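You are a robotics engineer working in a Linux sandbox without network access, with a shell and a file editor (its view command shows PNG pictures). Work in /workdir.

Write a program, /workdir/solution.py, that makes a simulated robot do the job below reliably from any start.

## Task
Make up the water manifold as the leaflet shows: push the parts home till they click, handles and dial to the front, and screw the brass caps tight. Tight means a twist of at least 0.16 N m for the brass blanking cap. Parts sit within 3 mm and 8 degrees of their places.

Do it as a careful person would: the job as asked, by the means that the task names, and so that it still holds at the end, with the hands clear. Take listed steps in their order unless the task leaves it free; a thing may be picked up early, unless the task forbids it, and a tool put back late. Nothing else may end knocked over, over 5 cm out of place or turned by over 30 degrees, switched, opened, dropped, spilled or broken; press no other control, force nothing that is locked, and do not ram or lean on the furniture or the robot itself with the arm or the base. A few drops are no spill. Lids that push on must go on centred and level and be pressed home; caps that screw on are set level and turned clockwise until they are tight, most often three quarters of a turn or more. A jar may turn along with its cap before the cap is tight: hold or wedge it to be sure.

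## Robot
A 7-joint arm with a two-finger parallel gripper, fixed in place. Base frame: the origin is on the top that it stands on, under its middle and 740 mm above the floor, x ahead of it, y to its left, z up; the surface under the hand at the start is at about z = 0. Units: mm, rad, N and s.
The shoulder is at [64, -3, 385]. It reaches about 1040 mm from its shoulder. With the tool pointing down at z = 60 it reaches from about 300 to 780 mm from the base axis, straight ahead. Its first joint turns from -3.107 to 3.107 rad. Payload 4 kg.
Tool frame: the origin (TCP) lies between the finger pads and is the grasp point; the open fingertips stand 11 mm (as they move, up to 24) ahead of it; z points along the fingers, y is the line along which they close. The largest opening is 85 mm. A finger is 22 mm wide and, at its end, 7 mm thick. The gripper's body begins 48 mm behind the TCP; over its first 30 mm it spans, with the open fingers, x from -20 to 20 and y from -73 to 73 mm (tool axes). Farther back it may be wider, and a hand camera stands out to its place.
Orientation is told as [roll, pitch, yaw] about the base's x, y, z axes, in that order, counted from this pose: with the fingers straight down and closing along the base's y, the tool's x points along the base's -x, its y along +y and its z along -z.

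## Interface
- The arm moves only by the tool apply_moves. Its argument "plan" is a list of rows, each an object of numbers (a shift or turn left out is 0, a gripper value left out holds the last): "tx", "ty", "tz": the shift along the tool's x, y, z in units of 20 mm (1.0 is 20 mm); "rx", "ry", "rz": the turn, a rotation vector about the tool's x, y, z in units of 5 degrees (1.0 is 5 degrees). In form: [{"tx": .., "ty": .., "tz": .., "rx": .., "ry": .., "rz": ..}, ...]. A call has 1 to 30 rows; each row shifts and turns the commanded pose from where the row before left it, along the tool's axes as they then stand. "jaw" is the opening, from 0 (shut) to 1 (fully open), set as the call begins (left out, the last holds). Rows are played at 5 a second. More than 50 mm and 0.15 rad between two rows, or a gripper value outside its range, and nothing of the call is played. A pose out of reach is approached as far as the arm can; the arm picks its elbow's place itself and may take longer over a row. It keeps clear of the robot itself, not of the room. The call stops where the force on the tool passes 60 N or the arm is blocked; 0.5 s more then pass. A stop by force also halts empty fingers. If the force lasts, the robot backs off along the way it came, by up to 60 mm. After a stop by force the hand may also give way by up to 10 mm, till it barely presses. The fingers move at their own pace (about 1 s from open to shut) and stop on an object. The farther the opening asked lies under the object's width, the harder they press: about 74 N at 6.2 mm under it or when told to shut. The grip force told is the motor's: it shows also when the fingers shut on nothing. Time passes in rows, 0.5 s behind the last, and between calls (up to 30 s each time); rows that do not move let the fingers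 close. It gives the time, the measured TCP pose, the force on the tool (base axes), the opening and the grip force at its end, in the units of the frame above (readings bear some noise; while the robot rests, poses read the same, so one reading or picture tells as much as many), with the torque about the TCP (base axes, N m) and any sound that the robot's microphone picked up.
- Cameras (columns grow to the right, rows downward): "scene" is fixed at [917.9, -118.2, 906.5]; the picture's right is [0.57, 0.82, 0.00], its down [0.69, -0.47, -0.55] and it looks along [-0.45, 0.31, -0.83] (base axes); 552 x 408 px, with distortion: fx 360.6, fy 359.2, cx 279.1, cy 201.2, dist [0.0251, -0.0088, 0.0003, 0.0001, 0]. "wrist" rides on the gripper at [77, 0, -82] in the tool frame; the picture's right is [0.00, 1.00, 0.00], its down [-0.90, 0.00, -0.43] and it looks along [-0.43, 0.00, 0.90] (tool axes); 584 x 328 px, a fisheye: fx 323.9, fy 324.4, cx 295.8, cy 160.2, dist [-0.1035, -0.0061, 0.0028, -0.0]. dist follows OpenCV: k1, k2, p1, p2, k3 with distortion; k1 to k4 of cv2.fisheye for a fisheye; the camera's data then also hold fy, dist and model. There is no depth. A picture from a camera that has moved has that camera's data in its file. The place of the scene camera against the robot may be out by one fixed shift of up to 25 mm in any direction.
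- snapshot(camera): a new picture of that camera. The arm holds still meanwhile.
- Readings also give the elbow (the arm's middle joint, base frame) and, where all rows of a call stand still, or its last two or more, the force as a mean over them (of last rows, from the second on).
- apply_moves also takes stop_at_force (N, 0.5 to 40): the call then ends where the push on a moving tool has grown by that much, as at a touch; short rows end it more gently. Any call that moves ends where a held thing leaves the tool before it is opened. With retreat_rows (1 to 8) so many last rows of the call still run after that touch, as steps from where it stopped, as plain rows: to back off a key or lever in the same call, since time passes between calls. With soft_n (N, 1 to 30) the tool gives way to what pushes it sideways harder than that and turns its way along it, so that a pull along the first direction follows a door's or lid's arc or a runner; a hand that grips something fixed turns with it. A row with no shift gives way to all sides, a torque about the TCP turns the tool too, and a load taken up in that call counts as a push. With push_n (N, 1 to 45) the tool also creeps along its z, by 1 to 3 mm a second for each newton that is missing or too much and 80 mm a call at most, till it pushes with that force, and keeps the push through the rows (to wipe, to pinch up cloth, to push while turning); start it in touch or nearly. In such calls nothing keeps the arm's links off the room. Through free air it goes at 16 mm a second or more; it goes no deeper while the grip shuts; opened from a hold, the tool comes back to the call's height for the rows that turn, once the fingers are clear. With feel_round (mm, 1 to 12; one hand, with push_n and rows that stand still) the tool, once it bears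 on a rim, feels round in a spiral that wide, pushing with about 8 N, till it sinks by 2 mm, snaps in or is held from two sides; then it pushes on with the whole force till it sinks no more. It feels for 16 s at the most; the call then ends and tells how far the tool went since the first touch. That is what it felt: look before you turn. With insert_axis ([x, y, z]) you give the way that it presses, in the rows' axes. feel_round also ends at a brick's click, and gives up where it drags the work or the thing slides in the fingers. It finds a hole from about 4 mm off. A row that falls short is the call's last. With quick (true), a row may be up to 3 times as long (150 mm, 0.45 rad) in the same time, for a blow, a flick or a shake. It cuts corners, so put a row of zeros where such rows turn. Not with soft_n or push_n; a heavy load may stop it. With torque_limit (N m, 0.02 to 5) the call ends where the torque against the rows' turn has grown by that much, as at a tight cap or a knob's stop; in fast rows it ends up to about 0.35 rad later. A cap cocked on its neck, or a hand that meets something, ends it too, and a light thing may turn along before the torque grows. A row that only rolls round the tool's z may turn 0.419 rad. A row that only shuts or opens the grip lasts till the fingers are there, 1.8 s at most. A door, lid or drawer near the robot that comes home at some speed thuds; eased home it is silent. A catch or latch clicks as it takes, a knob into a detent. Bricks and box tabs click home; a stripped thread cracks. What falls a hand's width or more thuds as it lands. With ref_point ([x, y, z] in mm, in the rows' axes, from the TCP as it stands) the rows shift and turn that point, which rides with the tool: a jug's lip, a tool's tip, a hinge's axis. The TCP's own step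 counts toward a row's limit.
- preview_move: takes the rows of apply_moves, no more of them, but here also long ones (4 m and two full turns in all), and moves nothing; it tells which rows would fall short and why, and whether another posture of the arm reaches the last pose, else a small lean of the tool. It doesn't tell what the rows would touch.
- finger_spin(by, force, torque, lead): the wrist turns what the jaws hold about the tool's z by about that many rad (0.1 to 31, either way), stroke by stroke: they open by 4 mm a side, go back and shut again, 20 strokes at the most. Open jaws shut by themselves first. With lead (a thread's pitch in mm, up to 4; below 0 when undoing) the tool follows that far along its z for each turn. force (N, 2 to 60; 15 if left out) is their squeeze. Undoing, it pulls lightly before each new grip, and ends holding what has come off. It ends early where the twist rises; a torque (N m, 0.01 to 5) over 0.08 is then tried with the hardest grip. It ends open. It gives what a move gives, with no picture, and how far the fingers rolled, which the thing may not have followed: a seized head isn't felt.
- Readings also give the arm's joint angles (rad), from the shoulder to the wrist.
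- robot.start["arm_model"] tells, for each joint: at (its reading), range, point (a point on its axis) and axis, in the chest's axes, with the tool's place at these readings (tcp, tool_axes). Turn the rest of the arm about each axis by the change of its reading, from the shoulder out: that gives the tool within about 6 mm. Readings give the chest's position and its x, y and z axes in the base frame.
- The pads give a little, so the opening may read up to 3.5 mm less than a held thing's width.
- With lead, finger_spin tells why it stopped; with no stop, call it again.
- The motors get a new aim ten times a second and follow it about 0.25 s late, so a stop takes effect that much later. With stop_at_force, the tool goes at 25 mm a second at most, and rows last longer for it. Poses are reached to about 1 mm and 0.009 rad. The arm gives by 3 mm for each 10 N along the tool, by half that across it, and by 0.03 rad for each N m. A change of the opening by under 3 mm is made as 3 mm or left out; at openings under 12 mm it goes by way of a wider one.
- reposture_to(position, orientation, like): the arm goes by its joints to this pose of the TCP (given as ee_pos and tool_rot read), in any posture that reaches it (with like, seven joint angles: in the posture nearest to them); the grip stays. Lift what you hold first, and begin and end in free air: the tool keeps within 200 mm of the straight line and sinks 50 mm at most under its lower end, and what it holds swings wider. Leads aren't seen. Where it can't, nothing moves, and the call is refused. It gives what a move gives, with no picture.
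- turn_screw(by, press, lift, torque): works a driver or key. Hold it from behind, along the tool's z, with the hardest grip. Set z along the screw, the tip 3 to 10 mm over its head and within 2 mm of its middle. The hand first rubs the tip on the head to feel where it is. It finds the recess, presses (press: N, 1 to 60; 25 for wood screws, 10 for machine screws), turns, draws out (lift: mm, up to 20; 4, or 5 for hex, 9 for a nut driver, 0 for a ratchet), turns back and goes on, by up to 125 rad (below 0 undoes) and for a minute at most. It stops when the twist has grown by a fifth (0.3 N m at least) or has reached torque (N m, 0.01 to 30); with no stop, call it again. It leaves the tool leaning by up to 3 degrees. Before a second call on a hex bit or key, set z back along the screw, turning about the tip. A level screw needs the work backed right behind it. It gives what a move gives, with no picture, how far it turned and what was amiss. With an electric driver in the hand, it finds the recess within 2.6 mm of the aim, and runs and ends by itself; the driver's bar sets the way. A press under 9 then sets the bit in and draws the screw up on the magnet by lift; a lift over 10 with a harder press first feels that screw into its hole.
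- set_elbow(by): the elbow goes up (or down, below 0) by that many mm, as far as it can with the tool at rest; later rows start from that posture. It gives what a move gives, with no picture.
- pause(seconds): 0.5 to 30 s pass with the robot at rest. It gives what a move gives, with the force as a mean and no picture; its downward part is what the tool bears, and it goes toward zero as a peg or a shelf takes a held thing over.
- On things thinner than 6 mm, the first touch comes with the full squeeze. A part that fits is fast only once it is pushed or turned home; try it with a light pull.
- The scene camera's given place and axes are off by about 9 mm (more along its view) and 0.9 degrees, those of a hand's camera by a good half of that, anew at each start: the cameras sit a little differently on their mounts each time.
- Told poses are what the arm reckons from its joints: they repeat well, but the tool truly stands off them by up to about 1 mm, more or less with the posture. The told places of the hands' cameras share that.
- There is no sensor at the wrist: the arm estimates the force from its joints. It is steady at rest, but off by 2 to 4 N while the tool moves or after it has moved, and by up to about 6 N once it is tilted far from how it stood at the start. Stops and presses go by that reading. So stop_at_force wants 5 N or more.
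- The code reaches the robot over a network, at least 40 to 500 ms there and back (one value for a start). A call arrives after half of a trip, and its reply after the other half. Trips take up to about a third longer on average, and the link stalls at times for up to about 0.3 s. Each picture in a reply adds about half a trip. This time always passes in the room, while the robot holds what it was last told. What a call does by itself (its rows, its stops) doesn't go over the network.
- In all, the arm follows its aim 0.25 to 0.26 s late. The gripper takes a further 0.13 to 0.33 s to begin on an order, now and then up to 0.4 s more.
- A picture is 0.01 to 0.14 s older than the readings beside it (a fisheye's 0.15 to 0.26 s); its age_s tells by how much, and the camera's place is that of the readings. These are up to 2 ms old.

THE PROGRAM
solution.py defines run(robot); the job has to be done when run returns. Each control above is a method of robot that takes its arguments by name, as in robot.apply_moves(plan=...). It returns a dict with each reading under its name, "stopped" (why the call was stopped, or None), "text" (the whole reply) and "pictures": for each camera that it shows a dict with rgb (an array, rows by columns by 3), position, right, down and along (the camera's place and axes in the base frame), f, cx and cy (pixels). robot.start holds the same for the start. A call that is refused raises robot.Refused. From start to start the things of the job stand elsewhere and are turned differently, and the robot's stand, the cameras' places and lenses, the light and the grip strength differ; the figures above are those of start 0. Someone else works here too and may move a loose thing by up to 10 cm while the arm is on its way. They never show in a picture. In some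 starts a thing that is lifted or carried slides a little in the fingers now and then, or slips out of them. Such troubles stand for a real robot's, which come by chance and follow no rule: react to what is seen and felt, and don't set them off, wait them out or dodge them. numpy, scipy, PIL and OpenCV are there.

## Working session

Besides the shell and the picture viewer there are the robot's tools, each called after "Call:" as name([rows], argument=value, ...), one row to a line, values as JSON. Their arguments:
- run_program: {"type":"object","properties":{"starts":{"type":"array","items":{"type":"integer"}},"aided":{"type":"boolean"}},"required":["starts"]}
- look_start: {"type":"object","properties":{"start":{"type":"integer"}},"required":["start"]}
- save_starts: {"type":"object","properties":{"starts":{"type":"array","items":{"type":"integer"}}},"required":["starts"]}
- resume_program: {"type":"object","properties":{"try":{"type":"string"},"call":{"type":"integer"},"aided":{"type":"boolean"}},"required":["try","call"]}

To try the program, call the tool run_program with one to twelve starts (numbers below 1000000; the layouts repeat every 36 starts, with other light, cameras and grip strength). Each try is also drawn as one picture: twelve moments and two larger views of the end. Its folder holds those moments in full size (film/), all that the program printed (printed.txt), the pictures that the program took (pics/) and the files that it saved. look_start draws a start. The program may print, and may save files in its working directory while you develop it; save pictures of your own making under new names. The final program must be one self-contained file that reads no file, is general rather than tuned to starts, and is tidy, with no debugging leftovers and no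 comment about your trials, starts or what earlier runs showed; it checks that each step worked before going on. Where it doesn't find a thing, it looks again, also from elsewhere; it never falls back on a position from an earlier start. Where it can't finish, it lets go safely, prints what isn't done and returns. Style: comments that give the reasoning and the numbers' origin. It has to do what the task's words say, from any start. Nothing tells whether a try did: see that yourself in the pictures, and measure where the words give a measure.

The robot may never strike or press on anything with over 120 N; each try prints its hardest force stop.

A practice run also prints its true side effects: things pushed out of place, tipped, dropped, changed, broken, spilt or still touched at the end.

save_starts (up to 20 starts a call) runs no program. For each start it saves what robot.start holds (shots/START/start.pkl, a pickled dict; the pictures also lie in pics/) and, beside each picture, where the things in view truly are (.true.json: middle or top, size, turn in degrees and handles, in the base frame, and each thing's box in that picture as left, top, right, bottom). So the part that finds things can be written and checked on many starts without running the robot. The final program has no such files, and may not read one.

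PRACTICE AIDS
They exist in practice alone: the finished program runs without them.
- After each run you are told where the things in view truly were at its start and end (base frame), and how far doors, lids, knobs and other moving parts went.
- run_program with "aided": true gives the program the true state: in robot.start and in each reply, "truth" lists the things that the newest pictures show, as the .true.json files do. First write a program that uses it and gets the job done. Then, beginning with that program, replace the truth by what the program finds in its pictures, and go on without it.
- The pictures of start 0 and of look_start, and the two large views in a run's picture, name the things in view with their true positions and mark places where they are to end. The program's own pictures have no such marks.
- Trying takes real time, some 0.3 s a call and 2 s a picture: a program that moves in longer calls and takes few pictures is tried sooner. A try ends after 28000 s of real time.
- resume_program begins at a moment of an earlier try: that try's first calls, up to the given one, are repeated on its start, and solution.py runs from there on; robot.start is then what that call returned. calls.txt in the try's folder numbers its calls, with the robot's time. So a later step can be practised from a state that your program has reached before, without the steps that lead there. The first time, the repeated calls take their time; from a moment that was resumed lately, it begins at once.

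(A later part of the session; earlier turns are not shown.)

```bash
cd /workdir; cat src/s1_model.py src/s2_arm.py
```

```text
"""Makes up the water manifold: pipes, valves, coupler, caps and gauge, in the leaflet's order.

Everything is found in the wrist camera's pictures, by matching small solid models of the
things.  The same models keep the hand clear of the things and say where a part may be held.
Lengths are in mm, forces in N, angles in rad; a pose is a 4 x 4 matrix in the base frame.
"""
import contextlib
import functools
import itertools

import cv2
import numpy as np
from scipy.optimize import least_squares
from scipy.spatial.transform import Rotation

X, Y, Z = np.eye(3)
DEG = np.pi / 180


class Trouble(Exception):
    """A step did not go as planned.  It may be tried again after a new look."""


class NoWay(Trouble):
    """The arm has no free way to a pose, or it has turned out to be beyond its reach."""


class Refusal(Trouble):
    """The robot has refused a call; nothing has moved."""


# ---------------------------------------------------------------------------- poses

def unit(v):
    return v / np.linalg.norm(v, axis=-1, keepdims=True)


def wrap(angle):
    return (angle + np.pi) % (2 * np.pi) - np.pi


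def shift(v):
    pose = np.eye(4)
    pose[:3, 3] = v
    return pose


def turn(rotation_vector):
    pose = np.eye(4)
    pose[:3, :3] = cv2.Rodrigues(np.array(rotation_vector, float))[0]
    return pose


def frame(origin, z, x):
    """The pose with this z axis whose x axis lies as near to x as it can."""
    z = unit(np.array(z, float))
    x = unit(x - z * (z @ x))
    pose = shift(origin)
    pose[:3, :3] = np.c_[x, np.cross(z, x), z]
    return pose


def on_bench(x, y, yaw):
    return shift([x, y, 0]) @ turn(Z * yaw)


def yaw_of(pose):
    return np.arctan2(pose[1, 0], pose[0, 0])


def heading(yaw):
    return np.array([np.cos(yaw), np.sin(yaw), 0])


def is_upright(pose):
    return abs(pose[2, 2]) > 0.9


def carry(pose, points):
    """Points (n x 3) given in the frame of a pose, or of a stack of poses, in the frame outside."""
    return points @ np.swapaxes(pose[..., :3, :3], -1, -2) + pose[..., None, :3, 3]


def difference(a, b):
    """Shift and rotation vector from pose a to pose b, in the axes of a."""
    step = np.linalg.inv(a) @ b
    return step[:3, 3], Rotation.from_matrix(step[:3, :3]).as_rotvec()


def straight(a, b, step, angle=0.13):
    """Poses on the straight way from a to b (a left out), at most step and angle apart."""
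    move, spin = difference(a, b)
    n = int(max(1, np.ceil(np.linalg.norm(move) / step), np.ceil(np.linalg.norm(spin) / angle)))
    return [a @ shift(move * i / n) @ turn(spin * i / n) for i in range(1, n + 1)]


def spaced(low, high, step):
    return np.linspace(low, high, int(np.ceil((high - low) / step)) + 1)


def lattice(*axes):
    return np.stack(np.meshgrid(*axes, indexing="ij"), -1).reshape(-1, len(axes))


# ---------------------------------------------------------------------------- solids

class Solid:
    """A box, or a cylinder about its z axis, with its half sizes and its colour class.

    Of a "plain" solid only the outline is matched in pictures, and of one without a colour nothing.
    """

    def __init__(self, pose, half, colour=None, is_round=False):
        self.pose, self.half = pose, np.array(half, float)
        self.colour, self.is_round = colour, is_round

    def distance(self, points):
        """Signed distance of points from the surface, negative inside."""
        p = np.abs((points - self.pose[:3, 3]) @ self.pose[:3, :3])
        if self.is_round:
            over = [np.hypot(p[..., 0], p[..., 1]) - self.half[0], p[..., 2] - self.half[2]]
        else:
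            over = [p[..., i] - self.half[i] for i in range(3)]
        return np.sqrt(sum(np.maximum(o, 0) ** 2 for o in over)) + np.minimum(np.maximum.reduce(over), 0)

    def entry(self, eye, rays, grow=0):
        """How far along each ray from the eye the solid begins; inf where the ray misses it."""
        eye, rays = (eye - self.pose[:3, 3]) @ self.pose[:3, :3], rays @ self.pose[:3, :3] + 1e-9
        half = self.half + grow
        one, other = (-half - eye) / rays, (half - eye) / rays
        near, far = np.minimum(one, other).max(-1), np.maximum(one, other).min(-1)
        if self.is_round:
            flat = rays[:, 0] ** 2 + rays[:, 1] ** 2
            middle = -(rays[:, :2] @ eye[:2]) / flat
            chord = np.sqrt(np.maximum(middle ** 2 + (half[0] ** 2 - eye[:2] @ eye[:2]) / flat, 0))
            near, far = np.maximum(near, middle - chord), np.minimum(far, middle + chord)
        return np.where((near < far) & (near > 0), near, np.inf)

    def skin(self, step):
        """Points on the surface, about step apart."""
        x, y, z = (spaced(-h, h, step) for h in self.half)
        if self.is_round:
            around = spaced(0, 2 * np.pi, min(step / self.half[0], 0.8))[1:]
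            r, a, h = lattice(spaced(0, self.half[0], step), around, z).T
            points = np.c_[r * np.cos(a), r * np.sin(a), h]
        else:
            points = lattice(x, y, z)
        points = carry(self.pose, np.unique(points.round(3), axis=0))
        return points[self.distance(points) > -0.01]

    def outline(self, eye, step):
        """Points on the edges that may show from the eye, and the edges' directions there."""
        lines = []
        if self.is_round:
            r, h = self.half[0], self.half[2]
            around = spaced(0, 2 * np.pi, min(step / r, 0.4))[1:]
            ring = np.c_[np.cos(around), np.sin(around), 0 * around]
            lines += [(r * ring + Z * end, np.cross(Z, ring)) for end in (-h, h)]
            eye = (eye - self.pose[:3, 3]) @ self.pose[:3, :3]
            if np.hypot(*eye[:2]) > r:
                for side in (-1, 1):
                    a = np.arctan2(eye[1], eye[0]) + side * np.arccos(r / np.hypot(*eye[:2]))
                    lines.append((lattice([r * np.cos(a)], [r * np.sin(a)], spaced(-h, h, step)), Z))
        else:
            for along in range(3):
                axes = [spaced(-h, h, step) if i == along else (-h, h) for i, h in enumerate(self.half)]
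                lines.append((lattice(*axes), np.eye(3)[along]))
        points = np.concatenate([p for p, _ in lines])
        tangents = np.concatenate([np.broadcast_to(t, p.shape) for p, t in lines])
        return carry(self.pose, points), tangents @ self.pose[:3, :3].T


def box(low, high, colour=None):
    low, high = np.array(low, float), np.array(high, float)
    return Solid(shift((low + high) / 2), (high - low) / 2, colour)


def rod(start, end, radius, colour=None, axis=Z, at=(0, 0, 0)):
    """A cylinder that runs from start to end along a main axis through the point at."""
    pose = frame(np.array(at) + axis * (start + end) / 2, axis, np.roll(axis, 1))
    return Solid(pose, (radius, radius, (end - start) / 2), colour, True)


class Thing:
    """Solids that move together.  The pose is None while it is not known.

    A thing of the kind "room" is only space that the hand keeps out of; it hides nothing.
    """

    def __init__(self, name, solids, pose=None, kind="fixture"):
        self.name, self.solids, self.pose, self.kind = name, solids, pose, kind
        corners = np.concatenate([carry(s.pose, lattice(*zip(-s.half, s.half))) for s in solids])
        self.bounds = box(corners.min(0), corners.max(0))

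    def distance(self, points):
        """Signed distance of points that are given in the thing's own frame."""
        return np.minimum.reduce([s.distance(points) for s in self.solids])

    def gap(self, points, limit):
        """Distance of base frame points from the thing, told up to limit."""
        local = (points - self.pose[:3, 3]) @ self.pose[:3, :3]
        near = (np.abs(local - self.bounds.pose[:3, 3]) < self.bounds.half + limit).all(-1)
        gaps = np.full(near.shape, float(limit))
        if near.any():
            gaps[near] = np.minimum(self.distance(local[near]), limit)
        return gaps

    def entry(self, eye, rays, grow=0):
        """How far along each ray from the eye, both in the base frame, the thing begins."""
        eye, rays = (eye - self.pose[:3, 3]) @ self.pose[:3, :3], rays @ self.pose[:3, :3]
        depth = np.full(len(rays), np.inf)
        inside = self.bounds.distance(eye) < 2 * grow + 1
        near = np.isfinite(self.bounds.entry(eye, rays, grow)) | inside
        if near.any():
            depth[near] = np.minimum.reduce([s.entry(eye, rays[near], grow) for s in self.solids])
        return depth

    @property
    def middle(self):
        return (self.pose @ self.bounds.pose)[:3, 3]


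def gaps(things, points, limit):
    return np.minimum.reduce([np.full(points.shape[:-1], float(limit))] + [t.gap(points, limit) for t in things])


def in_sight(points, eye, things, slack=1):
    """Which of the points no thing hides from the eye."""
    rays, free = unit(points - eye), np.ones(len(points), bool)
    for thing in things:
        if thing.kind != "room":
            free &= thing.entry(eye, rays) > np.linalg.norm(points - eye, axis=1) - slack
    return free


# ---------------------------------------------------------------------------- the kit
# All sizes are the things' own, measured in close pictures.  A part's frame has its origin in
# the middle of the end that goes on first, z along its axis and x towards its handle or dial.

def standing(height=0):
    return shift(Z * height)


def upside_down(length):
    return shift(Z * length) @ turn(X * np.pi)


def lying(length, height, roll=0, slant=0):
    """The part's axis runs along x, with its middle at this height; at roll 0 its front looks along y."""
    level = frame(-X * length / 2, X, np.array([0, np.cos(roll * DEG), np.sin(roll * DEG)]))
    return shift(Z * height) @ turn(-Y * slant * DEG) @ level


class Part(Thing):
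    """A loose part.  rests names the ways in which it can rest on the bench.

    pinches tell where it can be held across while it lies, the best place first, as (place along
    the axis, width there, how far the middle of that width lies to the front).  top_hold is (width,
    how far the fingertips reach down from the upper end).
    """

    def __init__(self, kind, name, solids, length, rests, pinches, top_hold):
        super().__init__(name, solids, kind=kind)
        self.length, self.rests = length, rests
        self.pinches, self.top_hold = pinches, top_hold
        self.has_front = kind in ("valve", "gauge")
        self.reversible = kind in ("pipe", "coupler")
        # It is only set down in ways in which it cannot topple.
        rolls = {"valve": (0,), "gauge": (0, 180)}.get(kind, range(0, 360, 15))
        self.handy = [rest @ turn(Z * roll * DEG) for rest in rests.values() if not is_upright(rest) for roll in rolls]
        self.handy += [standing()] * (kind == "cap")
        self.skin = np.concatenate([s.skin(7) for s in solids])
        self.place = None           # where it belongs: its port's x and the height of its foot
        self.seat = None            # its pose there, with its front to the front
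        self.base = None            # for a cap, the valve that it goes on
        self.seated = False         # it has been put there, if only loosely
        self.turned = 0             # for a cap, how far it has been screwed on


def pipe(name, length):
    # Its ends show a dark bore in a glinting rim.
    solids = [rod(0, 0.1, 7.5, "plain"), rod(0.1, length - 0.1, 7.5, "copper"), rod(length - 0.1, length, 7.5, "plain")]
    pinches = [(length - 20, 15, 0), (length / 2, 15, 0), (length - 2, 15, 0)]
    rests = {"lying": lying(length, 7.5), "standing": standing()}
    return Part("pipe", name, solids, length, rests, pinches, (15, 24))


def valve(colour):
    # Its flat brass end mirrors the lamps, so that may show in any colour.
    solids = [rod(0.8, 3.3, 10.5, "dark"), rod(3.3, 19, 13.5, "white"), rod(19, 48, 12.7, "white"),
              rod(48, 53.5, 13, colour), rod(53.5, 57.5, 14, "white"), rod(57.5, 67.9, 12.2, "brass"),
              rod(67.9, 68, 12.2, "plain"), rod(12, 18.5, 7.3, colour, X, (0, 0, 40.5)),
              box((18.5, -15.3, 35), (26, 15.3, 46), colour)]
    # It rolls until one end of its lever meets the bench.  On the lever's flat it may tip either way.
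    rests = {"lying": lying(68, 13.8, 3), "rolled over": lying(68, 13.8, 177),
             "standing": standing(), "upside down": upside_down(68), "on its lever": lying(68, 26, -90),
             "tipped to its foot": lying(68, 23.8, -90, 21.5), "tipped to its thread": lying(68, 28.4, -90, -32)}
    return Part("valve", colour + " valve", solids, 68, rests, [(40.5, 41, 6.5), (18, 27, 0), (5, 27, 0), (62, 28, 0)], (24, 9.5))


def coupler():
    solids = [rod(0, 3, 10.8, "dark"), rod(3, 53, 13, "white"), rod(53, 56, 10.8, "dark")]
    rests = {"lying": lying(56, 13.5), "standing": standing()}
    return Part("coupler", "coupler", solids, 56, rests, [(28, 26, 0), (42, 27, 0), (53, 27, 0)], (27, 20))


def cap():
    rests = {"standing": standing(), "upside down": upside_down(18), "lying": lying(18, 16)}
    # Its ribbed side is chamfered down to a flat top.
    solids = [rod(0, 16, 15.5, "polished"), rod(16, 18, 13.7, "polished")]
    return Part("cap", "cap", solids, 18, rests, [(11, 32, 0), (2, 32, 0), (16, 32, 0)], (32, 12.5))


def gauge():
    solids = [rod(0, 36, 7.5, "brass"), rod(36, 47, 9, "brass"), rod(-12, 11.5, 25, "dark", X, (0, 0, 71)),
              rod(11.5, 12, 22, "dial", X, (0, 0, 71))]
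    # On its rim it slants by 14.4 degrees, down to where the end of its stem meets the bench.
    rests = {"lying": lying(96, 12, -90), "dial up": lying(96, 12, 90), "standing": standing(),
             "on its rim": lying(96, 19.2, 0, 14.4)}
    return Part("gauge", "gauge", solids, 96, rests, [(71, 50, 0), (23, 15, 0), (12, 15, 0), (3, 15, 0)], (24, 36))


# The manifold's frame has its origin on the bench under the middle of the board; x runs from
# the blue inlet to the far end, and y away from the labels, so that -y is the front.
BOARD = (170, 55, 12)       # half its length, half its width, its thickness
PORTS = (-99, -33, 33, 99)
PORT_FLOOR, PORT_MOUTH = 49, 72
SOCKET_DEPTH = 26           # of the valves and the coupler
CAP_SET, CAP_TRAVEL = 5, 7  # a cap set on a valve overlaps its thread by 5, and screws down 7 more
PITCH = 2


def port(x):
    return [rod(31, PORT_MOUTH - 2.5, 13.5, "white", at=(x, 0, 0)),
            rod(PORT_MOUTH - 2.5, PORT_MOUTH, 11, "dark", at=(x, 0, 0)),
            rod(PORT_MOUTH - 0.1, PORT_MOUTH, 8, "dark", at=(x, 0, 0))]


def manifold():
    runs = [(-195, -180, 12, "blue"), (-180, -155, 11, "copper"), (-152, -125, 18, "white"),
            (-125, 120, 15, "white"), (120, 150, 18, "white"), (150, 168, 12, "white"),
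            (-73, -59, 17.5, "dark"), (59, 73, 17.5, "dark")]
    solids = [rod(*run, X, (0, 0, 31)) for run in runs] + [s for x in PORTS for s in port(x)]
    return Thing("manifold", solids + [box((-BOARD[0], -BOARD[1], 0), BOARD, "plain")])


# The pipes' rack is screwed down beside the board; a pipe's foot stands 6 above the bench in it.
< truncated lines 348-464 >
... np.cos(slope) * np.sin(bearing), np.sin(slope)])
    bend = np.arccos(np.clip(forearm @ pose[:3, 2], -1, 1))
    if bend > 1.95:
        return np.inf
    elbow = SHOULDER + reach * heading(bearing) - FOREARM * forearm
    return (max(0, 290 - span) / 35 + max(0, 265 - span) / 4 + max(0, span - 680) / 40 + max(0, bend - 1.6) * 3
            + max(0, 0.35 - bend) * 3 + max(0, abs(spin) - 2) * 1.5 + max(0, bearing - 1.4) * 3
            + max(0, 160 - np.linalg.norm(elbow[:2] - POLE)) / 8)


class Joints:
    """The arm's kinematics, from the model that the robot gives at the start."""

    def __init__(self, start):
        model = start["arm_model"]
        chest = shift(start["chest position"])
        chest[:3, :3] = np.array(start["chest axes"]).T
        self.zero = np.array(model["at"])
        # The joints keep a little short of their ends; the elbow's last bit is needed close to the robot.
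        self.range = np.array(model["range"]) + np.outer([0.06, 0.06, 0.06, 0.005, 0.06, 0.06, 0.06], [1, -1])
        self.points = carry(chest, np.array(model["point"]))
        self.axes = unit(np.array(model["axis"]) @ chest[:3, :3].T)
        axes = np.array(model["tool_axes"])
        self.tool = chest @ frame(model["tcp"], axes[2], axes[0])

    def forward(self, angles):
        """The tool's pose, and a point on each joint's axis with the axes' directions."""
        moved, points, axes = np.eye(4), [], []
        for point, axis, angle in zip(self.points, self.axes, angles - self.zero):
            points.append(moved[:3, :3] @ point + moved[:3, 3])
            axes.append(moved[:3, :3] @ axis)
            step = turn(axis * angle)
            step[:3, 3] = point - step[:3, :3] @ point
            moved = moved @ step
        return moved @ self.tool, np.array(points), np.array(axes)

    def track(self, angles, path):
        """The joint angles at the end of a path, or None where the arm cannot follow it.

        Like the arm's controller this takes the least joint motion.
        """
        for goal in path:
            for _ in range(8):
                pose, points, axes = self.forward(angles)
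                spin = cv2.Rodrigues(goal[:3, :3] @ pose[:3, :3].T)[0][:, 0]
                error = np.r_[(goal[:3, 3] - pose[:3, 3]) / 300, spin]
                if np.linalg.norm(error) < 0.004:
                    break
                jacobian = np.c_[np.cross(axes, pose[:3, 3] - points) / 300, axes].T
                step = jacobian.T @ np.linalg.solve(jacobian @ jacobian.T + 5e-4 * np.eye(6), error)
                angles = np.clip(angles + step, *self.range.T)
            else:
                return None
        return angles

    def postures(self, pose, near):
        """Joint angles for a tool pose, the easiest first.  They differ in the elbow's swing and the wrist's flip.

        The last is the one to which rows would lead from the posture near.
        """
        wrist = pose[:3, 3] - WRIST * pose[:3, 2] - SHOULDER
        cosine = (wrist @ wrist - UPPER_ARM ** 2 - FOREARM ** 2) / (2 * UPPER_ARM * FOREARM)
        options = []
        for swing in np.arange(-3, 4) * 0.35:
            angles = np.array([0, 0, swing, np.arccos(np.clip(cosine, -1, 1)), 0, 0, 0])
            x, y, z = self.forward(angles)[1][5] - SHOULDER
            ahead = np.sqrt(max(wrist[:2] @ wrist[:2] - y * y, 0))
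            angles[0] = np.arctan2(wrist[1], wrist[0]) - np.arctan2(y, ahead)
            angles[1] = np.arctan2(ahead, wrist[2]) - np.arctan2(x, z)
            # The wrist's three joints turn about the tool's -z, -y and -z.
            rest = self.forward(angles)[0][:3, :3].T @ pose[:3, :3]
            hand = np.array([np.arctan2(rest[1, 2], rest[0, 2]), np.arccos(np.clip(rest[2, 2], -1, 1)),
                             np.arctan2(rest[2, 1], -rest[2, 0])])
            for wrist_angles in (-hand, wrap(hand * [-1, 1, -1] + [np.pi, 0, np.pi])):
                posture = np.r_[angles[:4], wrist_angles]
                # Short moves from there want room to the joints' ends and to the pole, and a bent wrist.
                cramped = np.maximum(0, np.abs(posture[4:]) - (1.5, 1.7, 2.3)).sum() + max(0, posture[0] - 1.2)
                cramped += max(0, 160 - np.linalg.norm(self.forward(angles)[1][3, :2] - POLE)) / 60
                cost = abs(swing) + 3 * cramped + 3 * max(0, 0.35 - hand[1]) + 0.25 * np.abs(posture - near).max()
                options.append((cost, posture))
        for _, posture in sorted(options, key=lambda option: option[0])[:9] + [(0, near)]:
            exact = self.track(np.clip(posture, *self.range.T), [pose])
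            if exact is not None:
                yield exact


def link_points(points):
    """Points along the upper arm and the forearm, which are about 50 mm in radius."""
    return np.r_[np.linspace(points[2], points[3], 6), np.linspace(points[3], points[5], 9)]


def mishap(stopped):
    """The error for a move that was stopped.  The robot's own limits only rule out that one way."""
    return (NoWay if "out of reach" in stopped or "robot's body" in stopped else Trouble)(stopped)


class Arm:
    """Moves the tool clear of the known things, and keeps count of the commanded pose."""

    def __init__(self, robot, obstacles):
        self.robot, self.obstacles = robot, obstacles
        self.joints = Joints(robot.start)
        self.reading = robot.start
        self.pose = tool_pose(self.reading)
        self.opening = OPEN
        self.load = None            # points of a held part, in the tool frame
        self.sounds = ""            # the names of all that was heard, one after the other

    @property
    def measured(self):
        return tool_pose(self.reading)

    @property
    def angles(self):
        return np.array(self.reading["joint angles"])

    @property
    def force(self):
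        return np.array(self.reading["ft_force"])

    @property
    def width(self):
        return self.reading["gripper_width"]

    def call(self, control, **arguments):
        try:
            self.reading = getattr(self.robot, control)(**arguments)
        except self.robot.Refused as refusal:
            raise Refusal(f"{control} was refused: {refusal}")
        self.sounds += str(self.reading.get("heard") or "")
        return self.reading["stopped"]

    def play(self, path, **options):
        """Plays up to 30 poses as rows.  Returns why the call stopped early, or None."""
        rows = []
        for a, b in zip([self.pose] + path, path):
            move, spin = difference(a, b)
            values = np.r_[move / 20, spin / (5 * DEG)]
            rows.append(dict(zip(("tx", "ty", "tz", "rx", "ry", "rz"), values.tolist())))
        stopped = self.call("apply_moves", plan=rows, **options)
        self.pose = path[-1]
        if not stopped and "out of reach" in self.reading["text"]:
            stopped = "out of reach"
        if stopped:
            self.pose = self.measured
        return stopped

    def move(self, goal, step=30):
        """A short straight move that is expected to meet nothing."""
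        self.follow(straight(self.pose, goal, step))

    def feel(self, goal, force, step=5):
        """A slow straight move that ends at a touch.  Tells whether there was one."""
        path = straight(self.pose, goal, step)
        for first in range(0, len(path), 30):
            stopped = self.play(path[first:first + 30], stop_at_force=force)
            if stopped and "as much as was asked" not in stopped:
                raise Trouble(stopped)
            if stopped:
                return True
        return False

    def aim(self, goal):
        """What to command to get to a goal farther on: the joints' friction holds the tool off by up to 2 mm."""
        return shift((self.pose - self.measured)[:3, 3].clip(-2, 2)) @ goal

    def swing(self, goal, posture, splits=3):
        """Takes the tool to a pose by turning each joint evenly to its angle in the posture.

        The robot refuses a wide swing or picks a way of its own for it, so that is made in pieces.
        Rows will do for a small piece that it refuses, as it does near its pole.
        """
        if np.abs(posture - self.angles)[:6].max() < WIDEST_SWING:
            orientation = Rotation.from_matrix(goal[:3, :3] @ UPRIGHT).as_euler("xyz")
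            with contextlib.suppress(Refusal):
                stopped = self.call("reposture_to", position=goal[:3, 3].tolist(), orientation=orientation.tolist(),
                                    like=posture.tolist())
                self.pose = self.measured if stopped else goal
                if stopped:
                    raise mishap(stopped)
                return
        if not splits:
            print("rows instead of a swing", self.angles.round(2).tolist(), posture.round(2).tolist())
            return self.move(goal)
        half_way = (self.angles + posture) / 2
        self.swing(self.joints.forward(half_way)[0], half_way, splits - 1)
        self.swing(goal, posture, splits - 1)

    def roll(self, goal):
        """Turns the tool about its own axis by the last joint alone, so that the others do not shake it."""
        self.swing(goal, self.angles - np.eye(7)[6] * difference(self.measured, goal)[1][2])

    def grip(self, opening):
        if abs(opening - self.opening) > 0.5:
            self.opening = opening
            self.play([self.pose], jaw=min(opening / OPEN, 1))

    def follow(self, path):
        """Plays a path that is expected to meet nothing."""
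        for first in range(0, len(path), 30):
            stopped = self.play(path[first:first + 30])
            if stopped:
                raise mishap(stopped)
        move, spin = difference(self.pose, self.measured)
        if np.linalg.norm(move) > 6 or np.linalg.norm(spin) > 0.05:
            self.pose = self.measured
            raise Trouble("the tool fell short of its pose")

    def clearance(self, poses, opening, load=None, ignore=(), limit=30):
        """For each tool pose the least gap between the things and the hand with its load."""
        points = hand_points(opening) if load is None else np.r_[hand_points(opening), load]
        things = [t for t in self.obstacles() if t not in ignore]
        return gaps(things, carry(np.array(poses), points), limit).min(-1)

    @staticmethod
    def hop(poses, points, things, margin):
        """Lifts a row of poses into the lowest arch on which the points pass over the things, or gives None."""
        points = carry(np.array(poses), points)
        lifts = np.maximum(0, margin - points[..., 2].min(-1))
        for _ in range(24):
            raised = points + lifts[:, None, None] * Z
            blocked = gaps(things, raised, margin).min(-1) < margin
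            if not blocked.any():
                return [shift(Z * lift) @ pose for lift, pose in zip(lifts, poses)]
            # The neighbours of a blocked pose rise too, since the hand sweeps what lies between.
            lifts += 18 * (np.convolve(blocked, [1, 1, 1])[1:-1] > 0)
            lifts = np.minimum(np.maximum.accumulate(lifts), np.maximum.accumulate(lifts[::-1])[::-1])
        return None

    def can_swing(self, angles, posture, points, things, margin):
        """Whether the hand's points and the arm's links stay clear on the even way between two postures."""
        count = int(np.abs(posture - angles) @ (24, 24, 12, 18, 8, 10, 4)) + 2       # the hand then steps by some 30 mm
        tools, places, _ = map(np.array, zip(*map(self.joints.forward, np.linspace(angles, posture, count))))
        links = gaps([t for t in things if t.name != "stand"], np.array([link_points(p) for p in places]), 70).min(-1)
        elbow = np.minimum(np.linalg.norm(places[:, 3, :2] - POLE, axis=1), 130)
        points = carry(tools[1:], points)
        # An arm that stands too near to something may still move away from it.
        return (links.min() >= links[0] and elbow.min() >= elbow[0]
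                and points[..., 2].min() > margin and gaps(things, points, margin).min() >= margin)

    def swings(self, angles, arch, *room):
        """Poses with their postures that lead to the arch's end: at once if that is free, else by way of its middle."""
        postures = self.joints.postures(arch[-1], angles)
        for posture in itertools.islice(postures, 2) if len(arch) > 1 else postures:
            if self.can_swing(angles, posture, *room):
                return [(arch[-1], posture)]
        if len(arch) == 1:
            raise NoWay("the arm has no free way")
        first = self.swings(angles, arch[:len(arch) // 2], *room)
        return first + self.swings(first[-1][1], arch[len(arch) // 2:], *room)

    def plan(self, start, angles, goal, opening, load=None, ignore=()):
        """A free way up, round the robot's axis and down: its top at the start, its swings, its last posture.

        The long part goes by the joints, since rows would let the elbow sag and the wrist flip over.
        """
        points = hand_points(opening) if load is None else np.r_[hand_points(opening), load]
        things = [t for t in self.obstacles() if t not in ignore]
        a, b = to_polar(start), to_polar(goal)
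        change = np.abs(b - a)
        length = change[0] * max(a[1], b[1]) + np.hypot(*change[1:3]) + 150 * np.hypot(*change[3:5])
        count = int(max(length / 42, (np.linalg.norm(change[3:]) + change[0]) / 0.16)) + 2
        # A higher arch leaves room for the wrist to flip over; a closer one gets out of a tight corner.
        for height, margin in ((20, 13), (60, 13), (10, 7)):
            arch = self.hop([from_polar(*p) for p in np.linspace(a, b, count)], points, things, height)
            if arch is None:
                continue
            up, down = straight(start, arch[0], 25), straight(arch[-1], goal, 25)
            at_top = self.joints.track(angles, up)
            room = self.clearance([start] + up + down, opening, ignore=ignore, limit=1)
            if at_top is None or room.min() < min(room[0], 0):
                continue
            with contextlib.suppress(NoWay):
                swings = self.swings(at_top, arch[1:], points, things, margin)
                at_goal = self.joints.track(swings[-1][1], down)
                if at_goal is not None:
                    return arch[0], swings, at_goal
        raise NoWay("the arm has no free way")

    def go(self, goal, opening=None):
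        """Travels to a pose over whatever stands between.  An empty hand takes the opening on the way."""
        width = self.width if opening is None else max(opening, self.width)
        top, swings, _ = self.plan(self.pose, self.angles, goal, width, self.load)
        if top[2, 3] > self.pose[2, 3] + 1:
            self.move(top)
        if opening is not None:
            self.grip(opening)
        for pose, posture in swings:
            self.swing(pose, posture)
        if goal[2, 3] < self.pose[2, 3] - 1:
            self.move(goal)
```

```bash
cd /workdir; cat src/s3_vis.py
```

```text
# ---------------------------------------------------------------------------- pictures

# How each colour looks beside the bench's wood, which takes out exposure and colour cast.  A row
# is a share, then mean and spread of three log ratios: brightness, red to green, blue to green.
# The figures are the clusters that the things' pixels form in light, in shade and in glare.
COLOURS = {
    "bench": [(0.60, 0.0, 0.12, 0.0, 0.018, 0.0, 0.026), (0.20, -0.3, 0.3, 0.02, 0.022, -0.02, 0.035),
              (0.17, 0.13, 0.12, -0.04, 0.022, 0.06, 0.032), (0.02, -1.0, 0.5, 0.0, 0.05, 0.0, 0.07)],
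    "white": [(0.8, 0.42, 0.18, -0.17, 0.03, 0.24, 0.036), (0.2, -0.1, 0.28, -0.11, 0.05, 0.16, 0.06)],
    "dial": [(0.6, 0.2, 0.3, -0.17, 0.03, 0.24, 0.04), (0.4, 0.0, 0.35, -0.08, 0.04, 0.13, 0.05)],
    "dark": [(0.8, -0.55, 0.42, -0.17, 0.032, 0.25, 0.038), (0.2, -1.4, 0.35, -0.05, 0.07, 0.08, 0.1)],
    "brass": [(0.5, -0.4, 0.4, 0.03, 0.055, -0.41, 0.09), (0.45, -0.9, 0.35, 0.17, 0.07, -0.68, 0.17),
              (0.05, 0.4, 0.15, -0.08, 0.06, -0.4, 0.12)],
    "polished": [(0.45, -0.4, 0.4, 0.03, 0.055, -0.41, 0.09), (0.35, -0.9, 0.35, 0.17, 0.07, -0.68, 0.17),
                 (0.15, 0.55, 0.25, -0.13, 0.07, -0.2, 0.2), (0.05, 0.55, 0.15, -0.18, 0.04, 0.16, 0.12)],
    "copper": [(0.45, -0.8, 0.25, 0.53, 0.07, -0.52, 0.13), (0.4, -0.65, 0.35, 0.35, 0.1, -0.27, 0.12),
               (0.15, -2.1, 0.4, 0.66, 0.22, 0.0, 0.25)],
    "blue": [(0.6, -0.35, 0.3, -0.6, 0.12, 0.78, 0.09), (0.4, -0.3, 0.45, -0.36, 0.1, 0.6, 0.11)],
    "red": [(0.5, -0.85, 0.35, 0.9, 0.16, 0.07, 0.1), (0.5, -0.2, 0.3, 0.47, 0.22, 0.19, 0.06)],
    "green": [(0.65, -0.75, 0.35, -0.76, 0.15, -0.29, 0.1), (0.35, -0.2, 0.3, -0.5, 0.14, -0.05, 0.11)],
}
ANY_COLOUR = 0.06       # density of a colour that is none of these
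# A colour only has to be likelier than the bench, since white in shade may look like dark in glare.
# But the gauge's dial has to be told from its back.
RIVALS = {"bench": [], "dial": ["bench", "dark"]}
# Pure white has no hue left; it comes from white things and from glare on brass.
BURNT_OUT = {"white": 0.9, "dial": 0.9, "polished": 0.7, "brass": 0.5, "bench": -0.5}
CLIPPED = 250           # a channel that reads more than this may truly be any brighter
TO_RATIOS = np.float32([[1 / 3, 1, 0], [1 / 3, -1, -1], [1 / 3, 0, 1]])


def log_colours(rgb):
    """Brightness and the two colour ratios; 8 counts are added to calm the noise in the dark."""
    return np.log(rgb.astype(np.float32) + 8) @ TO_RATIOS


def colour_misfit(logs, clipped, colour):
    """How the pixels differ from a colour, once their clipped channels are raised to suit it."""
    misfit, some = logs - np.float32(colour), clipped.any(-1)
    excess, clipped = misfit[some] @ np.linalg.inv(TO_RATIOS), clipped[some]
    gain = np.where(clipped, -np.inf, excess).max(-1, keepdims=True)
    misfit[some] = np.where(clipped, np.maximum(excess, gain), excess) @ TO_RATIOS
    return misfit


def colour_evidence(rgb, wood):
    """For each colour an image that runs from -1 (surely not) to 1 (surely so)."""
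    image = cv2.GaussianBlur(rgb.astype(np.float32), (0, 0), 0.6)
    logs, clipped = log_colours(image), image > CLIPPED
    # The exposure changes from picture to picture, so the wood's brightness is read from each.
    misfit = colour_misfit(logs, clipped, np.r_[0, wood])
    is_wood = (np.abs(misfit[..., 1:]).max(-1) < 0.06) & ~clipped.all(-1)
    level = np.median(misfit[is_wood, 0]) if is_wood.mean() > 0.05 else np.log(150)
    grain = (1.2 * np.exp(-logs[..., :1])) ** 2
    density = {}
    for colour, rows in COLOURS.items():
        density[colour] = 0
        for share, *figures in rows:
            variance = np.float32(figures[1::2]) ** 2 + grain
            exponent = (colour_misfit(logs, clipped, np.r_[level, wood] + figures[0::2]) ** 2 / variance).sum(-1)
            density[colour] += share * np.exp(-exponent / 2) / np.sqrt((2 * np.pi) ** 3 * variance.prod(-1))
    evidence = {}
    for colour, own in density.items():
        other = ANY_COLOUR + sum(density[rival] for rival in RIVALS.get(colour, ["bench"]))
        evidence[colour] = ((own - other) / (own + other)).astype(np.float32)
        evidence[colour][clipped.all(-1)] = BURNT_OUT.get(colour, 0)
    return evidence


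def edge_tensor(rgb):
    """Products of the colour gradients (xx, xy, yy) over the local brightness."""
    image = cv2.GaussianBlur(rgb.astype(np.float32), (0, 0), 0.7)
    light = cv2.GaussianBlur(image.mean(-1), (0, 0), 5)[..., None] + 25
    # Shadows and highlights change the brightness alone, so a change of hue counts for more.
    image = 2.5 * image - 1.9 * image.mean(-1, keepdims=True)
    gx, gy = (cv2.Scharr(image, -1, *order) / (32 * light) for order in ((1, 0), (0, 1)))
    return np.dstack([(gx * gx).sum(-1), (gx * gy).sum(-1), (gy * gy).sum(-1)])


def told_pose(picture):
    """The camera's pose as the robot tells it: x to the right, y down, z along the view."""
    return frame(picture["position"], picture["along"], np.array(picture["right"], float))


class View:
    """A picture of the wrist camera.  The camera's mount is shared, so a calibration reaches all views."""

    def __init__(self, picture, camera, width):
        self.camera, self.told = camera, told_pose(picture)
        self.rgb = np.asarray(picture["rgb"])
        self.usable = camera.image_circle.copy()
        hand = hand_points(width)
        for side in (1, -1):
            finger = carry(np.linalg.inv(camera.in_tool @ camera.mount), hand[(hand[:, 2] > -60) & (side * hand[:, 1] > 0)])
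            hull = cv2.convexHull(camera.pixels(finger).round().astype(np.int32))
            cv2.fillConvexPoly(self.usable, hull, 0)
            cv2.polylines(self.usable, [hull], True, 0, 21)

    def evidence(self):
        return {colour: image * self.usable for colour, image in colour_evidence(self.rgb, self.camera.wood).items()}

    def edges(self):
        return edge_tensor(self.rgb) * self.usable[..., None]

    @property
    def pose(self):
        return self.told @ self.camera.mount

    @property
    def eye(self):
        return self.pose[:3, 3]

    def project(self, points):
        return self.camera.pixels(carry(np.linalg.inv(self.pose), points))

    def sample(self, image, points):
        """The image's values where the points show, and 0 outside of the picture."""
        pixels = self.project(points).astype(np.float32)
        table = np.resize(pixels, (pixels.size // 2048 + 1, 1024, 2))       # remap wants short rows
        values = cv2.remap(image, table, None, cv2.INTER_LINEAR).reshape(-1, *image.shape[2:])
        return values[:pixels.size // 2].reshape(pixels.shape[:-1] + image.shape[2:])

    def uncovered(self, thing, grow):
        """A mask of the pixels on which the thing does not show.  Board and rack do not count: parts may lie on them."""
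        solids = [solid for solid in thing.solids if solid.colour != "plain"]
        if not solids:
            return 1
        rays = self.camera.rays[::2, ::2] @ self.pose[:3, :3].T
        free = np.isinf(Thing(thing.name, solids, thing.pose).entry(self.eye, rays.reshape(-1, 3), grow))
        return cv2.resize(np.float32(free).reshape(rays.shape[:2]), self.usable.shape[::-1])

    def shows(self, points, hiders, rim=0):
        """Which points lie in the usable part of the picture, rim pixels from its edge, and are not hidden."""
        usable = cv2.erode(self.usable, np.ones((2 * rim + 1,) * 2, np.uint8), borderValue=0)
        return (self.sample(usable, points) > 0.9) & in_sight(points, self.eye, hiders)


class Camera:
    """The wrist camera.  mount is its true pose relative to the told one, wood the bench's hue."""

    def __init__(self, arm):
        picture = arm.reading["pictures"]["wrist"]
        self.arm, self.mount, self.wood = arm, np.eye(4), None
        self.in_tool = np.linalg.inv(arm.measured) @ told_pose(picture)
        self.focus, self.centre = np.array([picture["f"], picture["fy"]]), np.array([picture["cx"], picture["cy"]])
        self.bend = np.r_[np.array(picture["dist"])[::-1], 1]
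        offsets = (np.dstack(np.indices(np.shape(picture["rgb"])[:2])[::-1]) - self.centre + 1e-6) / self.focus
        radius, angles = np.linalg.norm(offsets, axis=-1), np.linspace(0, 1.35, 300)
        angle = np.interp(radius, angles * np.polyval(self.bend, angles ** 2), angles)
        self.rays = np.dstack([unit(offsets) * np.sin(angle)[..., None], np.cos(angle)])
        # The lens lights the picture up to 0.88 focal lengths from its middle.
        self.image_circle = (radius < 0.86).astype(np.float32)
        self.image_circle[[0, -1]] = 0

    def pixels(self, points):
        """Pixels of points in the camera's frame, by OpenCV's fisheye model."""
        off_axis = np.hypot(points[..., 0], points[..., 1]) + 1e-9
        angle = np.minimum(np.arctan2(off_axis, points[..., 2]), 1.35)
        return points[..., :2] * (angle * np.polyval(self.bend, angle ** 2) / off_axis)[..., None] * self.focus + self.centre

    def shoot(self):
        # A picture is up to 0.26 s old, so the arm has to have stood still for that long.
        self.arm.call("pause", seconds=0.5)
        return View(self.arm.robot.snapshot(camera="wrist")["pictures"]["wrist"], self, self.arm.width)

    def learn_wood(self, views):
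        """Of all that shows in pictures from above, the wood is the only large thing that is warm in hue."""
        logs = np.concatenate([log_colours(view.rgb[(view.usable > 0) & (view.rgb.max(-1) < CLIPPED)]) for view in views])
        hues = logs[logs[:, 0] > np.median(logs[:, 0]) - 0.2, 1:]
        warmth = hues[:, 0] - hues[:, 1]
        self.wood = np.median(hues[warmth > np.percentile(warmth, 70)], axis=0)
        for reach in (0.12, 0.08, 0.08):
            self.wood = np.median(hues[np.abs(hues - self.wood).max(-1) < reach], axis=0)

    def viewpoints(self, target, distance, sight, spin):
        """Tool poses that aim the camera at the target, the nearest to the wished sight and spin first."""
        to_tool, options = np.linalg.inv(self.in_tool), []
        around = frame(target, sight, X + 0.01 * Y)
        for off, side in [(0, 0)] + list(itertools.product((15, 30, 45), range(0, 360, 45))):
            for roll in range(0, 360, 20):
                pose = around @ turn(Z * side * DEG) @ turn(X * off * DEG) @ turn(Z * (roll - side) * DEG)
                tool = pose @ shift(-Z * distance) @ to_tool
                cost = strain(tool) + 3 * off * DEG + 2 * max(0, lean_of(tool) - 30 * DEG)
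                if cost < np.inf:
                    options.append((cost + 0.8 * abs(to_polar(tool)[5] - spin), tool))
        for _, tool in sorted(options, key=lambda option: option[0]):
            if (self.arm.clearance([tool], OPEN)[0] >= 20 and carry(tool, hand_points(OPEN))[:, 2].min() > 20
                    and in_sight(target[None], (tool @ self.in_tool)[:3, 3], self.arm.obstacles(), slack=50)[0]):
                yield tool

    def look(self, target, distance, sight=-Z, spin=None):
        """Takes a picture of the target from about this distance."""
        if spin is None:
            spin = np.clip(to_polar(self.arm.pose)[5], -1.5, 1.5)
        for tool in itertools.islice(self.viewpoints(np.array(target, float), distance, sight, spin), 0, 36, 3):
            try:
                self.arm.go(tool, OPEN)
            except NoWay:
                continue
            return self.shoot()
        raise NoWay("no place from which to look")


# ---------------------------------------------------------------------------- matching models

def cast(thing, eye, step):
    """Points on the thing as an eye in its frame sees it, by colour; "bench" is a halo round it."""
    across = frame(thing.bounds.pose[:3, 3], thing.bounds.pose[:3, 3] - eye, X + 0.1 * Y + 0.01 * Z)
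    corners = carry(np.linalg.inv(across) @ thing.bounds.pose, lattice(*zip(-thing.bounds.half, thing.bounds.half)))
    distance = np.linalg.norm(across[:3, 3] - eye)
    reach = np.abs(corners[:, :2] * distance / np.maximum(distance + corners[:, 2:], distance / 3)).max(0) + 12
    rays = unit(carry(across, lattice(*(np.arange(step / 2 - r, r, step) for r in reach), [0])) - eye)
    depths = np.array([solid.entry(eye, rays) for solid in thing.solids])
    depth, colours = depths.min(0), np.array([solid.colour or "" for solid in thing.solids])[depths.argmin(0)]
    inner, outer = (np.min([s.entry(eye, rays, grow) for s in thing.solids if s.colour in COLOURS], axis=0)
                    for grow in (3, 9))
    halo = np.isinf(inner) & np.isfinite(outer)
    faces = {"bench": eye + rays[halo] * (outer[halo, None] + 9)}
    for colour in sorted(set(colours[np.isfinite(depth)]) & set(COLOURS)):
        hit = np.isfinite(depth) & (colours == colour)
        faces[colour] = eye + rays[hit] * depth[hit, None]
    return faces


class Sketch:
    """How a thing would show in a view: coloured points on its faces and points on its outline."""

    def __init__(self, thing, view, others):
        self.view, pose = view, thing.pose
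        eye = carry(np.linalg.inv(pose), view.eye[None])[0]
        pixel = np.linalg.norm(thing.middle - view.eye) / view.camera.focus[0]
        step = max(pixel, np.sqrt(np.prod(np.sort(thing.bounds.half)[1:]) / 250))

        faces = cast(thing, eye, step)
        whole = sum(len(points) for colour, points in faces.items() if colour != "bench")
        self.faces = {colour: points[view.shows(carry(pose, points), others)] for colour, points in faces.items()}
        self.halo = self.faces.pop("bench")
        self.count = sum(map(len, self.faces.values()))
        self.share = self.count / max(whole, 1)
        self.area = self.count * (step / pixel) ** 2            # in pixels
        points, tangents = map(np.concatenate, zip(*(s.outline(eye, 1.5 * step) for s in thing.solids if s.colour)))
        seen = view.shows(carry(pose, points), others + [thing]) & (thing.distance(points) > -0.1)
        self.outline = points[seen]
        along = view.project(carry(pose, self.outline + tangents[seen])) - view.project(carry(pose, self.outline))
        self.length = np.linalg.norm(along, axis=1) + 1e-9
        ny, nx = along.T / self.length * [[-1], [1]]
        self.across = np.c_[nx * nx, 2 * nx * ny, ny * ny]

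    def colour_match(self, poses):
        """From -1 to 1: how well the picture's colours bear out the thing at each of the poses."""
        view = self.view
        total = sum(view.sample(view.evidence[c], carry(poses, p)).sum(-1) for c, p in self.faces.items())
        return total / max(self.count, 1)

    def verdict(self, pose):
        """The colour match, held down where one of the thing's main colours is lacking."""
        each = [self.view.sample(self.view.evidence[c], carry(pose, p)).mean()
                for c, p in self.faces.items() if len(p) > self.count / 8]
        return min(self.colour_match(pose), min(each) + 0.8)

    def halo_match(self, poses):
        return self.view.sample(self.view.evidence["bench"], carry(poses, self.halo)).sum(-1) / max(len(self.halo), 1)

    def edge_match(self, poses):
        """From 0 to about 1: how well the picture's edges follow the outline."""
        tensor = self.view.sample(self.view.edges, carry(poses, self.outline))
        across = np.maximum((tensor * self.across).sum(-1), 0)
        strength = np.log1p(across / (0.002 + tensor[..., 0] + tensor[..., 2] - across).clip(0.002)) / 3
        return strength @ self.length / max(self.length.sum(), 1e-9)

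    def match(self, poses):
        return self.colour_match(poses) + 0.3 * self.halo_match(poses) + self.edge_match(poses)


def refine(thing, views, others, reach, finest=0.15, slant=0, axes=np.eye(3)):
    """Moves the thing to where it matches the views best, within reach (x, y, z, yaw), coarse to fine.

    The axis of a lying part may also rise or fall by up to slant.  Returns the colour match and the
    edge match there; a view counts by the area that it shows.
    """
    step = np.r_[reach, slant] / 2
    for level in itertools.count():
        if level in (0, 2):
            sketches = [s for s in (Sketch(thing, view, others) for view in views) if s.count > 8 and s.share > 0.25]
            if not sketches:
                return -1, 0
            weights = np.array([s.area for s in sketches]) / sum(s.area for s in sketches)
        offsets = lattice(*(np.arange(-2, 3) * s if s else [0] for s in step))
        # Up to three figures change at once, in batches: that bounds the time and the memory.
        offsets = offsets[np.count_nonzero(offsets, axis=1) <= 3]
        across = np.cross(Z, thing.pose[:3, 2])
        turns = {(yaw, rise): shift(thing.middle) @ turn(axes[2] * yaw + across * rise) @ shift(-thing.middle) @ thing.pose
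                 for yaw, rise in np.unique(offsets[:, 3:], axis=0)}
        poses = np.array([turns[yaw, rise] for yaw, rise in offsets[:, 3:]])
        poses[:, :3, 3] += offsets[:, :3] @ axes
        scores = np.concatenate([weights @ [s.match(poses[i:i + 64]) for s in sketches] for i in range(0, len(poses), 64)])
        thing.pose = poses[np.argmax(scores - 1e-6 * np.abs(offsets).sum(1))]
        if step[:3].max() <= finest:
            return weights @ [(s.verdict(thing.pose), s.edge_match(thing.pose)) for s in sketches]
        step /= 2


class Chart:
    """Maps that pool several views, leaving out where known things show.

    They cover a level rectangle, given by two corners in the frame of a pose, with cells step apart.
    """

    def __init__(self, views, known, pose, corners, step):
        self.views, self.pose, self.step = views, pose, step
        self.axes = [np.arange(corners[0][i], corners[1][i], step) for i in (0, 1)]
        self.masks, self.tables = [view.usable for view in views], {}
        for thing in known:
            self.cover(thing)

    def cover(self, thing):
        self.masks = [mask * view.uncovered(thing, 4) for mask, view in zip(self.masks, self.views)]

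    def covers(self, point):
        local = carry(np.linalg.inv(self.pose), point[None])[0]
        return all(axis[0] < local[i] < axis[-1] for i, axis in enumerate(self.axes))

    def evidence(self, colour, height):
        """The map of a colour's evidence at a height; near and steep views count the most."""
        if height not in self.tables:
            grid = carry(self.pose, lattice(*self.axes, [height])).reshape(len(self.axes[0]), -1, 3)
            self.tables[height] = [(view.project(grid).astype(np.float32),
                                    np.float32(400 * view.eye[2] / np.linalg.norm(grid - view.eye, axis=-1) ** 2) ** 2)
                                   for view in self.views]
        total, weight = 0, 0.02
        for view, mask, (pixels, trust) in zip(self.views, self.masks, self.tables[height]):
            total += trust * cv2.remap(view.evidence[colour] * mask, pixels, None, cv2.INTER_LINEAR)
            weight += trust * cv2.remap(mask, pixels, None, cv2.INTER_LINEAR)
        return total / weight

    def search(self, thing, rest):
        """Scores and poses of the three best matches of the thing in this way of resting."""
        # From straight above a standing pipe shows next to nothing, so that is drawn from one side.
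        eye = 3000 * (Z + 0.4 * X * (thing.kind == "pipe" and is_upright(rest)))
        faces = cast(thing, carry(np.linalg.inv(rest), eye[None])[0], self.step / 2)
        # A colour counts by the root of its area, so that a small handle tells the valves apart.
        inside = sum(np.sqrt(len(points)) for colour, points in faces.items() if colour != "bench")
        # The thing is cut into level layers of one colour; each is slid over the map for its height.
        layers = []
        for colour, points in faces.items():
            points = carry(rest, points)
            levels = points[:, 2] // 40
            for level in set(levels):
                layer = points[levels == level]
                weight = 0.7 / len(points) if colour == "bench" else 1 / (inside * np.sqrt(len(points)))
                layers.append((weight * self.evidence(colour, round(layer[:, 2].mean() / 5) * 5), layer))
        reach = int(max(np.linalg.norm(layer[:, :2], axis=1).max() for _, layer in layers) / self.step) + 1
        cells = (np.arange(-reach, reach + 2) - 0.5) * self.step
        yaws, scores = spaced(0, 2 * np.pi, 2 / reach)[1:], []
        for yaw in yaws:
            kernels = [np.histogram2d(*carry(turn(Z * yaw), layer)[:, :2].T, cells)[0] for _, layer in layers]
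            scores.append(sum(cv2.filter2D(image, -1, kernel, borderType=cv2.BORDER_CONSTANT)
                              for (image, _), kernel in zip(layers, kernels)))
        best, found = np.max(scores, axis=0), []
        for _ in range(3):
            i, j = np.unravel_index(best.argmax(), best.shape)
            yaw = yaws[np.argmax([image[i, j] for image in scores])]
            found.append((best[i, j], self.pose @ on_bench(self.axes[0][i], self.axes[1][j], yaw) @ rest))
            cv2.circle(best, (int(j), int(i)), reach // 2, -9, -1)
        return found


def calibrate(camera, board, close, far):
    """Finds the camera's mount and the manifold's pose from where the ports' mouths show in the views.

    Close views that differ by the tool's spin tell the mount's side shift, the ports' known
    spacing tells its depth, and the far views its tilt.  Returns the misfit in pixels.
    """
    mouths = np.array([(x, 0, PORT_MOUTH) for x in PORTS], float)
    for views, reach in ((close, (24, 24, 24, 0.06)), (close + far, (4, 4, 0, 0.02))):
        sightings = []
        for view in views:
            seen = Thing("manifold", board.solids, board.pose)
            refine(seen, [view], [], reach, finest=1)
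            for mouth in mouths:
                one = Thing("port", port(mouth[0]), seen.pose)
                _, edge = refine(one, [view], [], (2, 2, 0, 0), finest=0.1)
                if edge > 0.3 and view.shows(carry(one.pose, mouth[None]), [], rim=15)[0]:
                    sightings.append((view, mouth, view.project(carry(one.pose, mouth[None]))[0]))

        def misfits(values):
            camera.mount = shift(values[:3]) @ turn(values[3:6] / 1000)
            board.pose = on_bench(values[6], values[7], values[8] / 1000)
            errors = [view.project(carry(board.pose, mouth[None]))[0] - pixel for view, mouth, pixel in sightings]
            # The mount is off by some 6 mm and 8 mrad; that weak prior steadies the solution.
            return np.r_[np.ravel(errors), values[:6] / (20, 20, 30, 15, 15, 15)]

        if len(sightings) < 8:
            return np.inf
        guess = np.r_[np.zeros(6), board.pose[:2, 3], 1000 * yaw_of(board.pose)]
        errors = misfits(least_squares(misfits, guess, loss="soft_l1", f_scale=0.7).x)[:-6]
    return np.sqrt(np.mean(errors ** 2))
```

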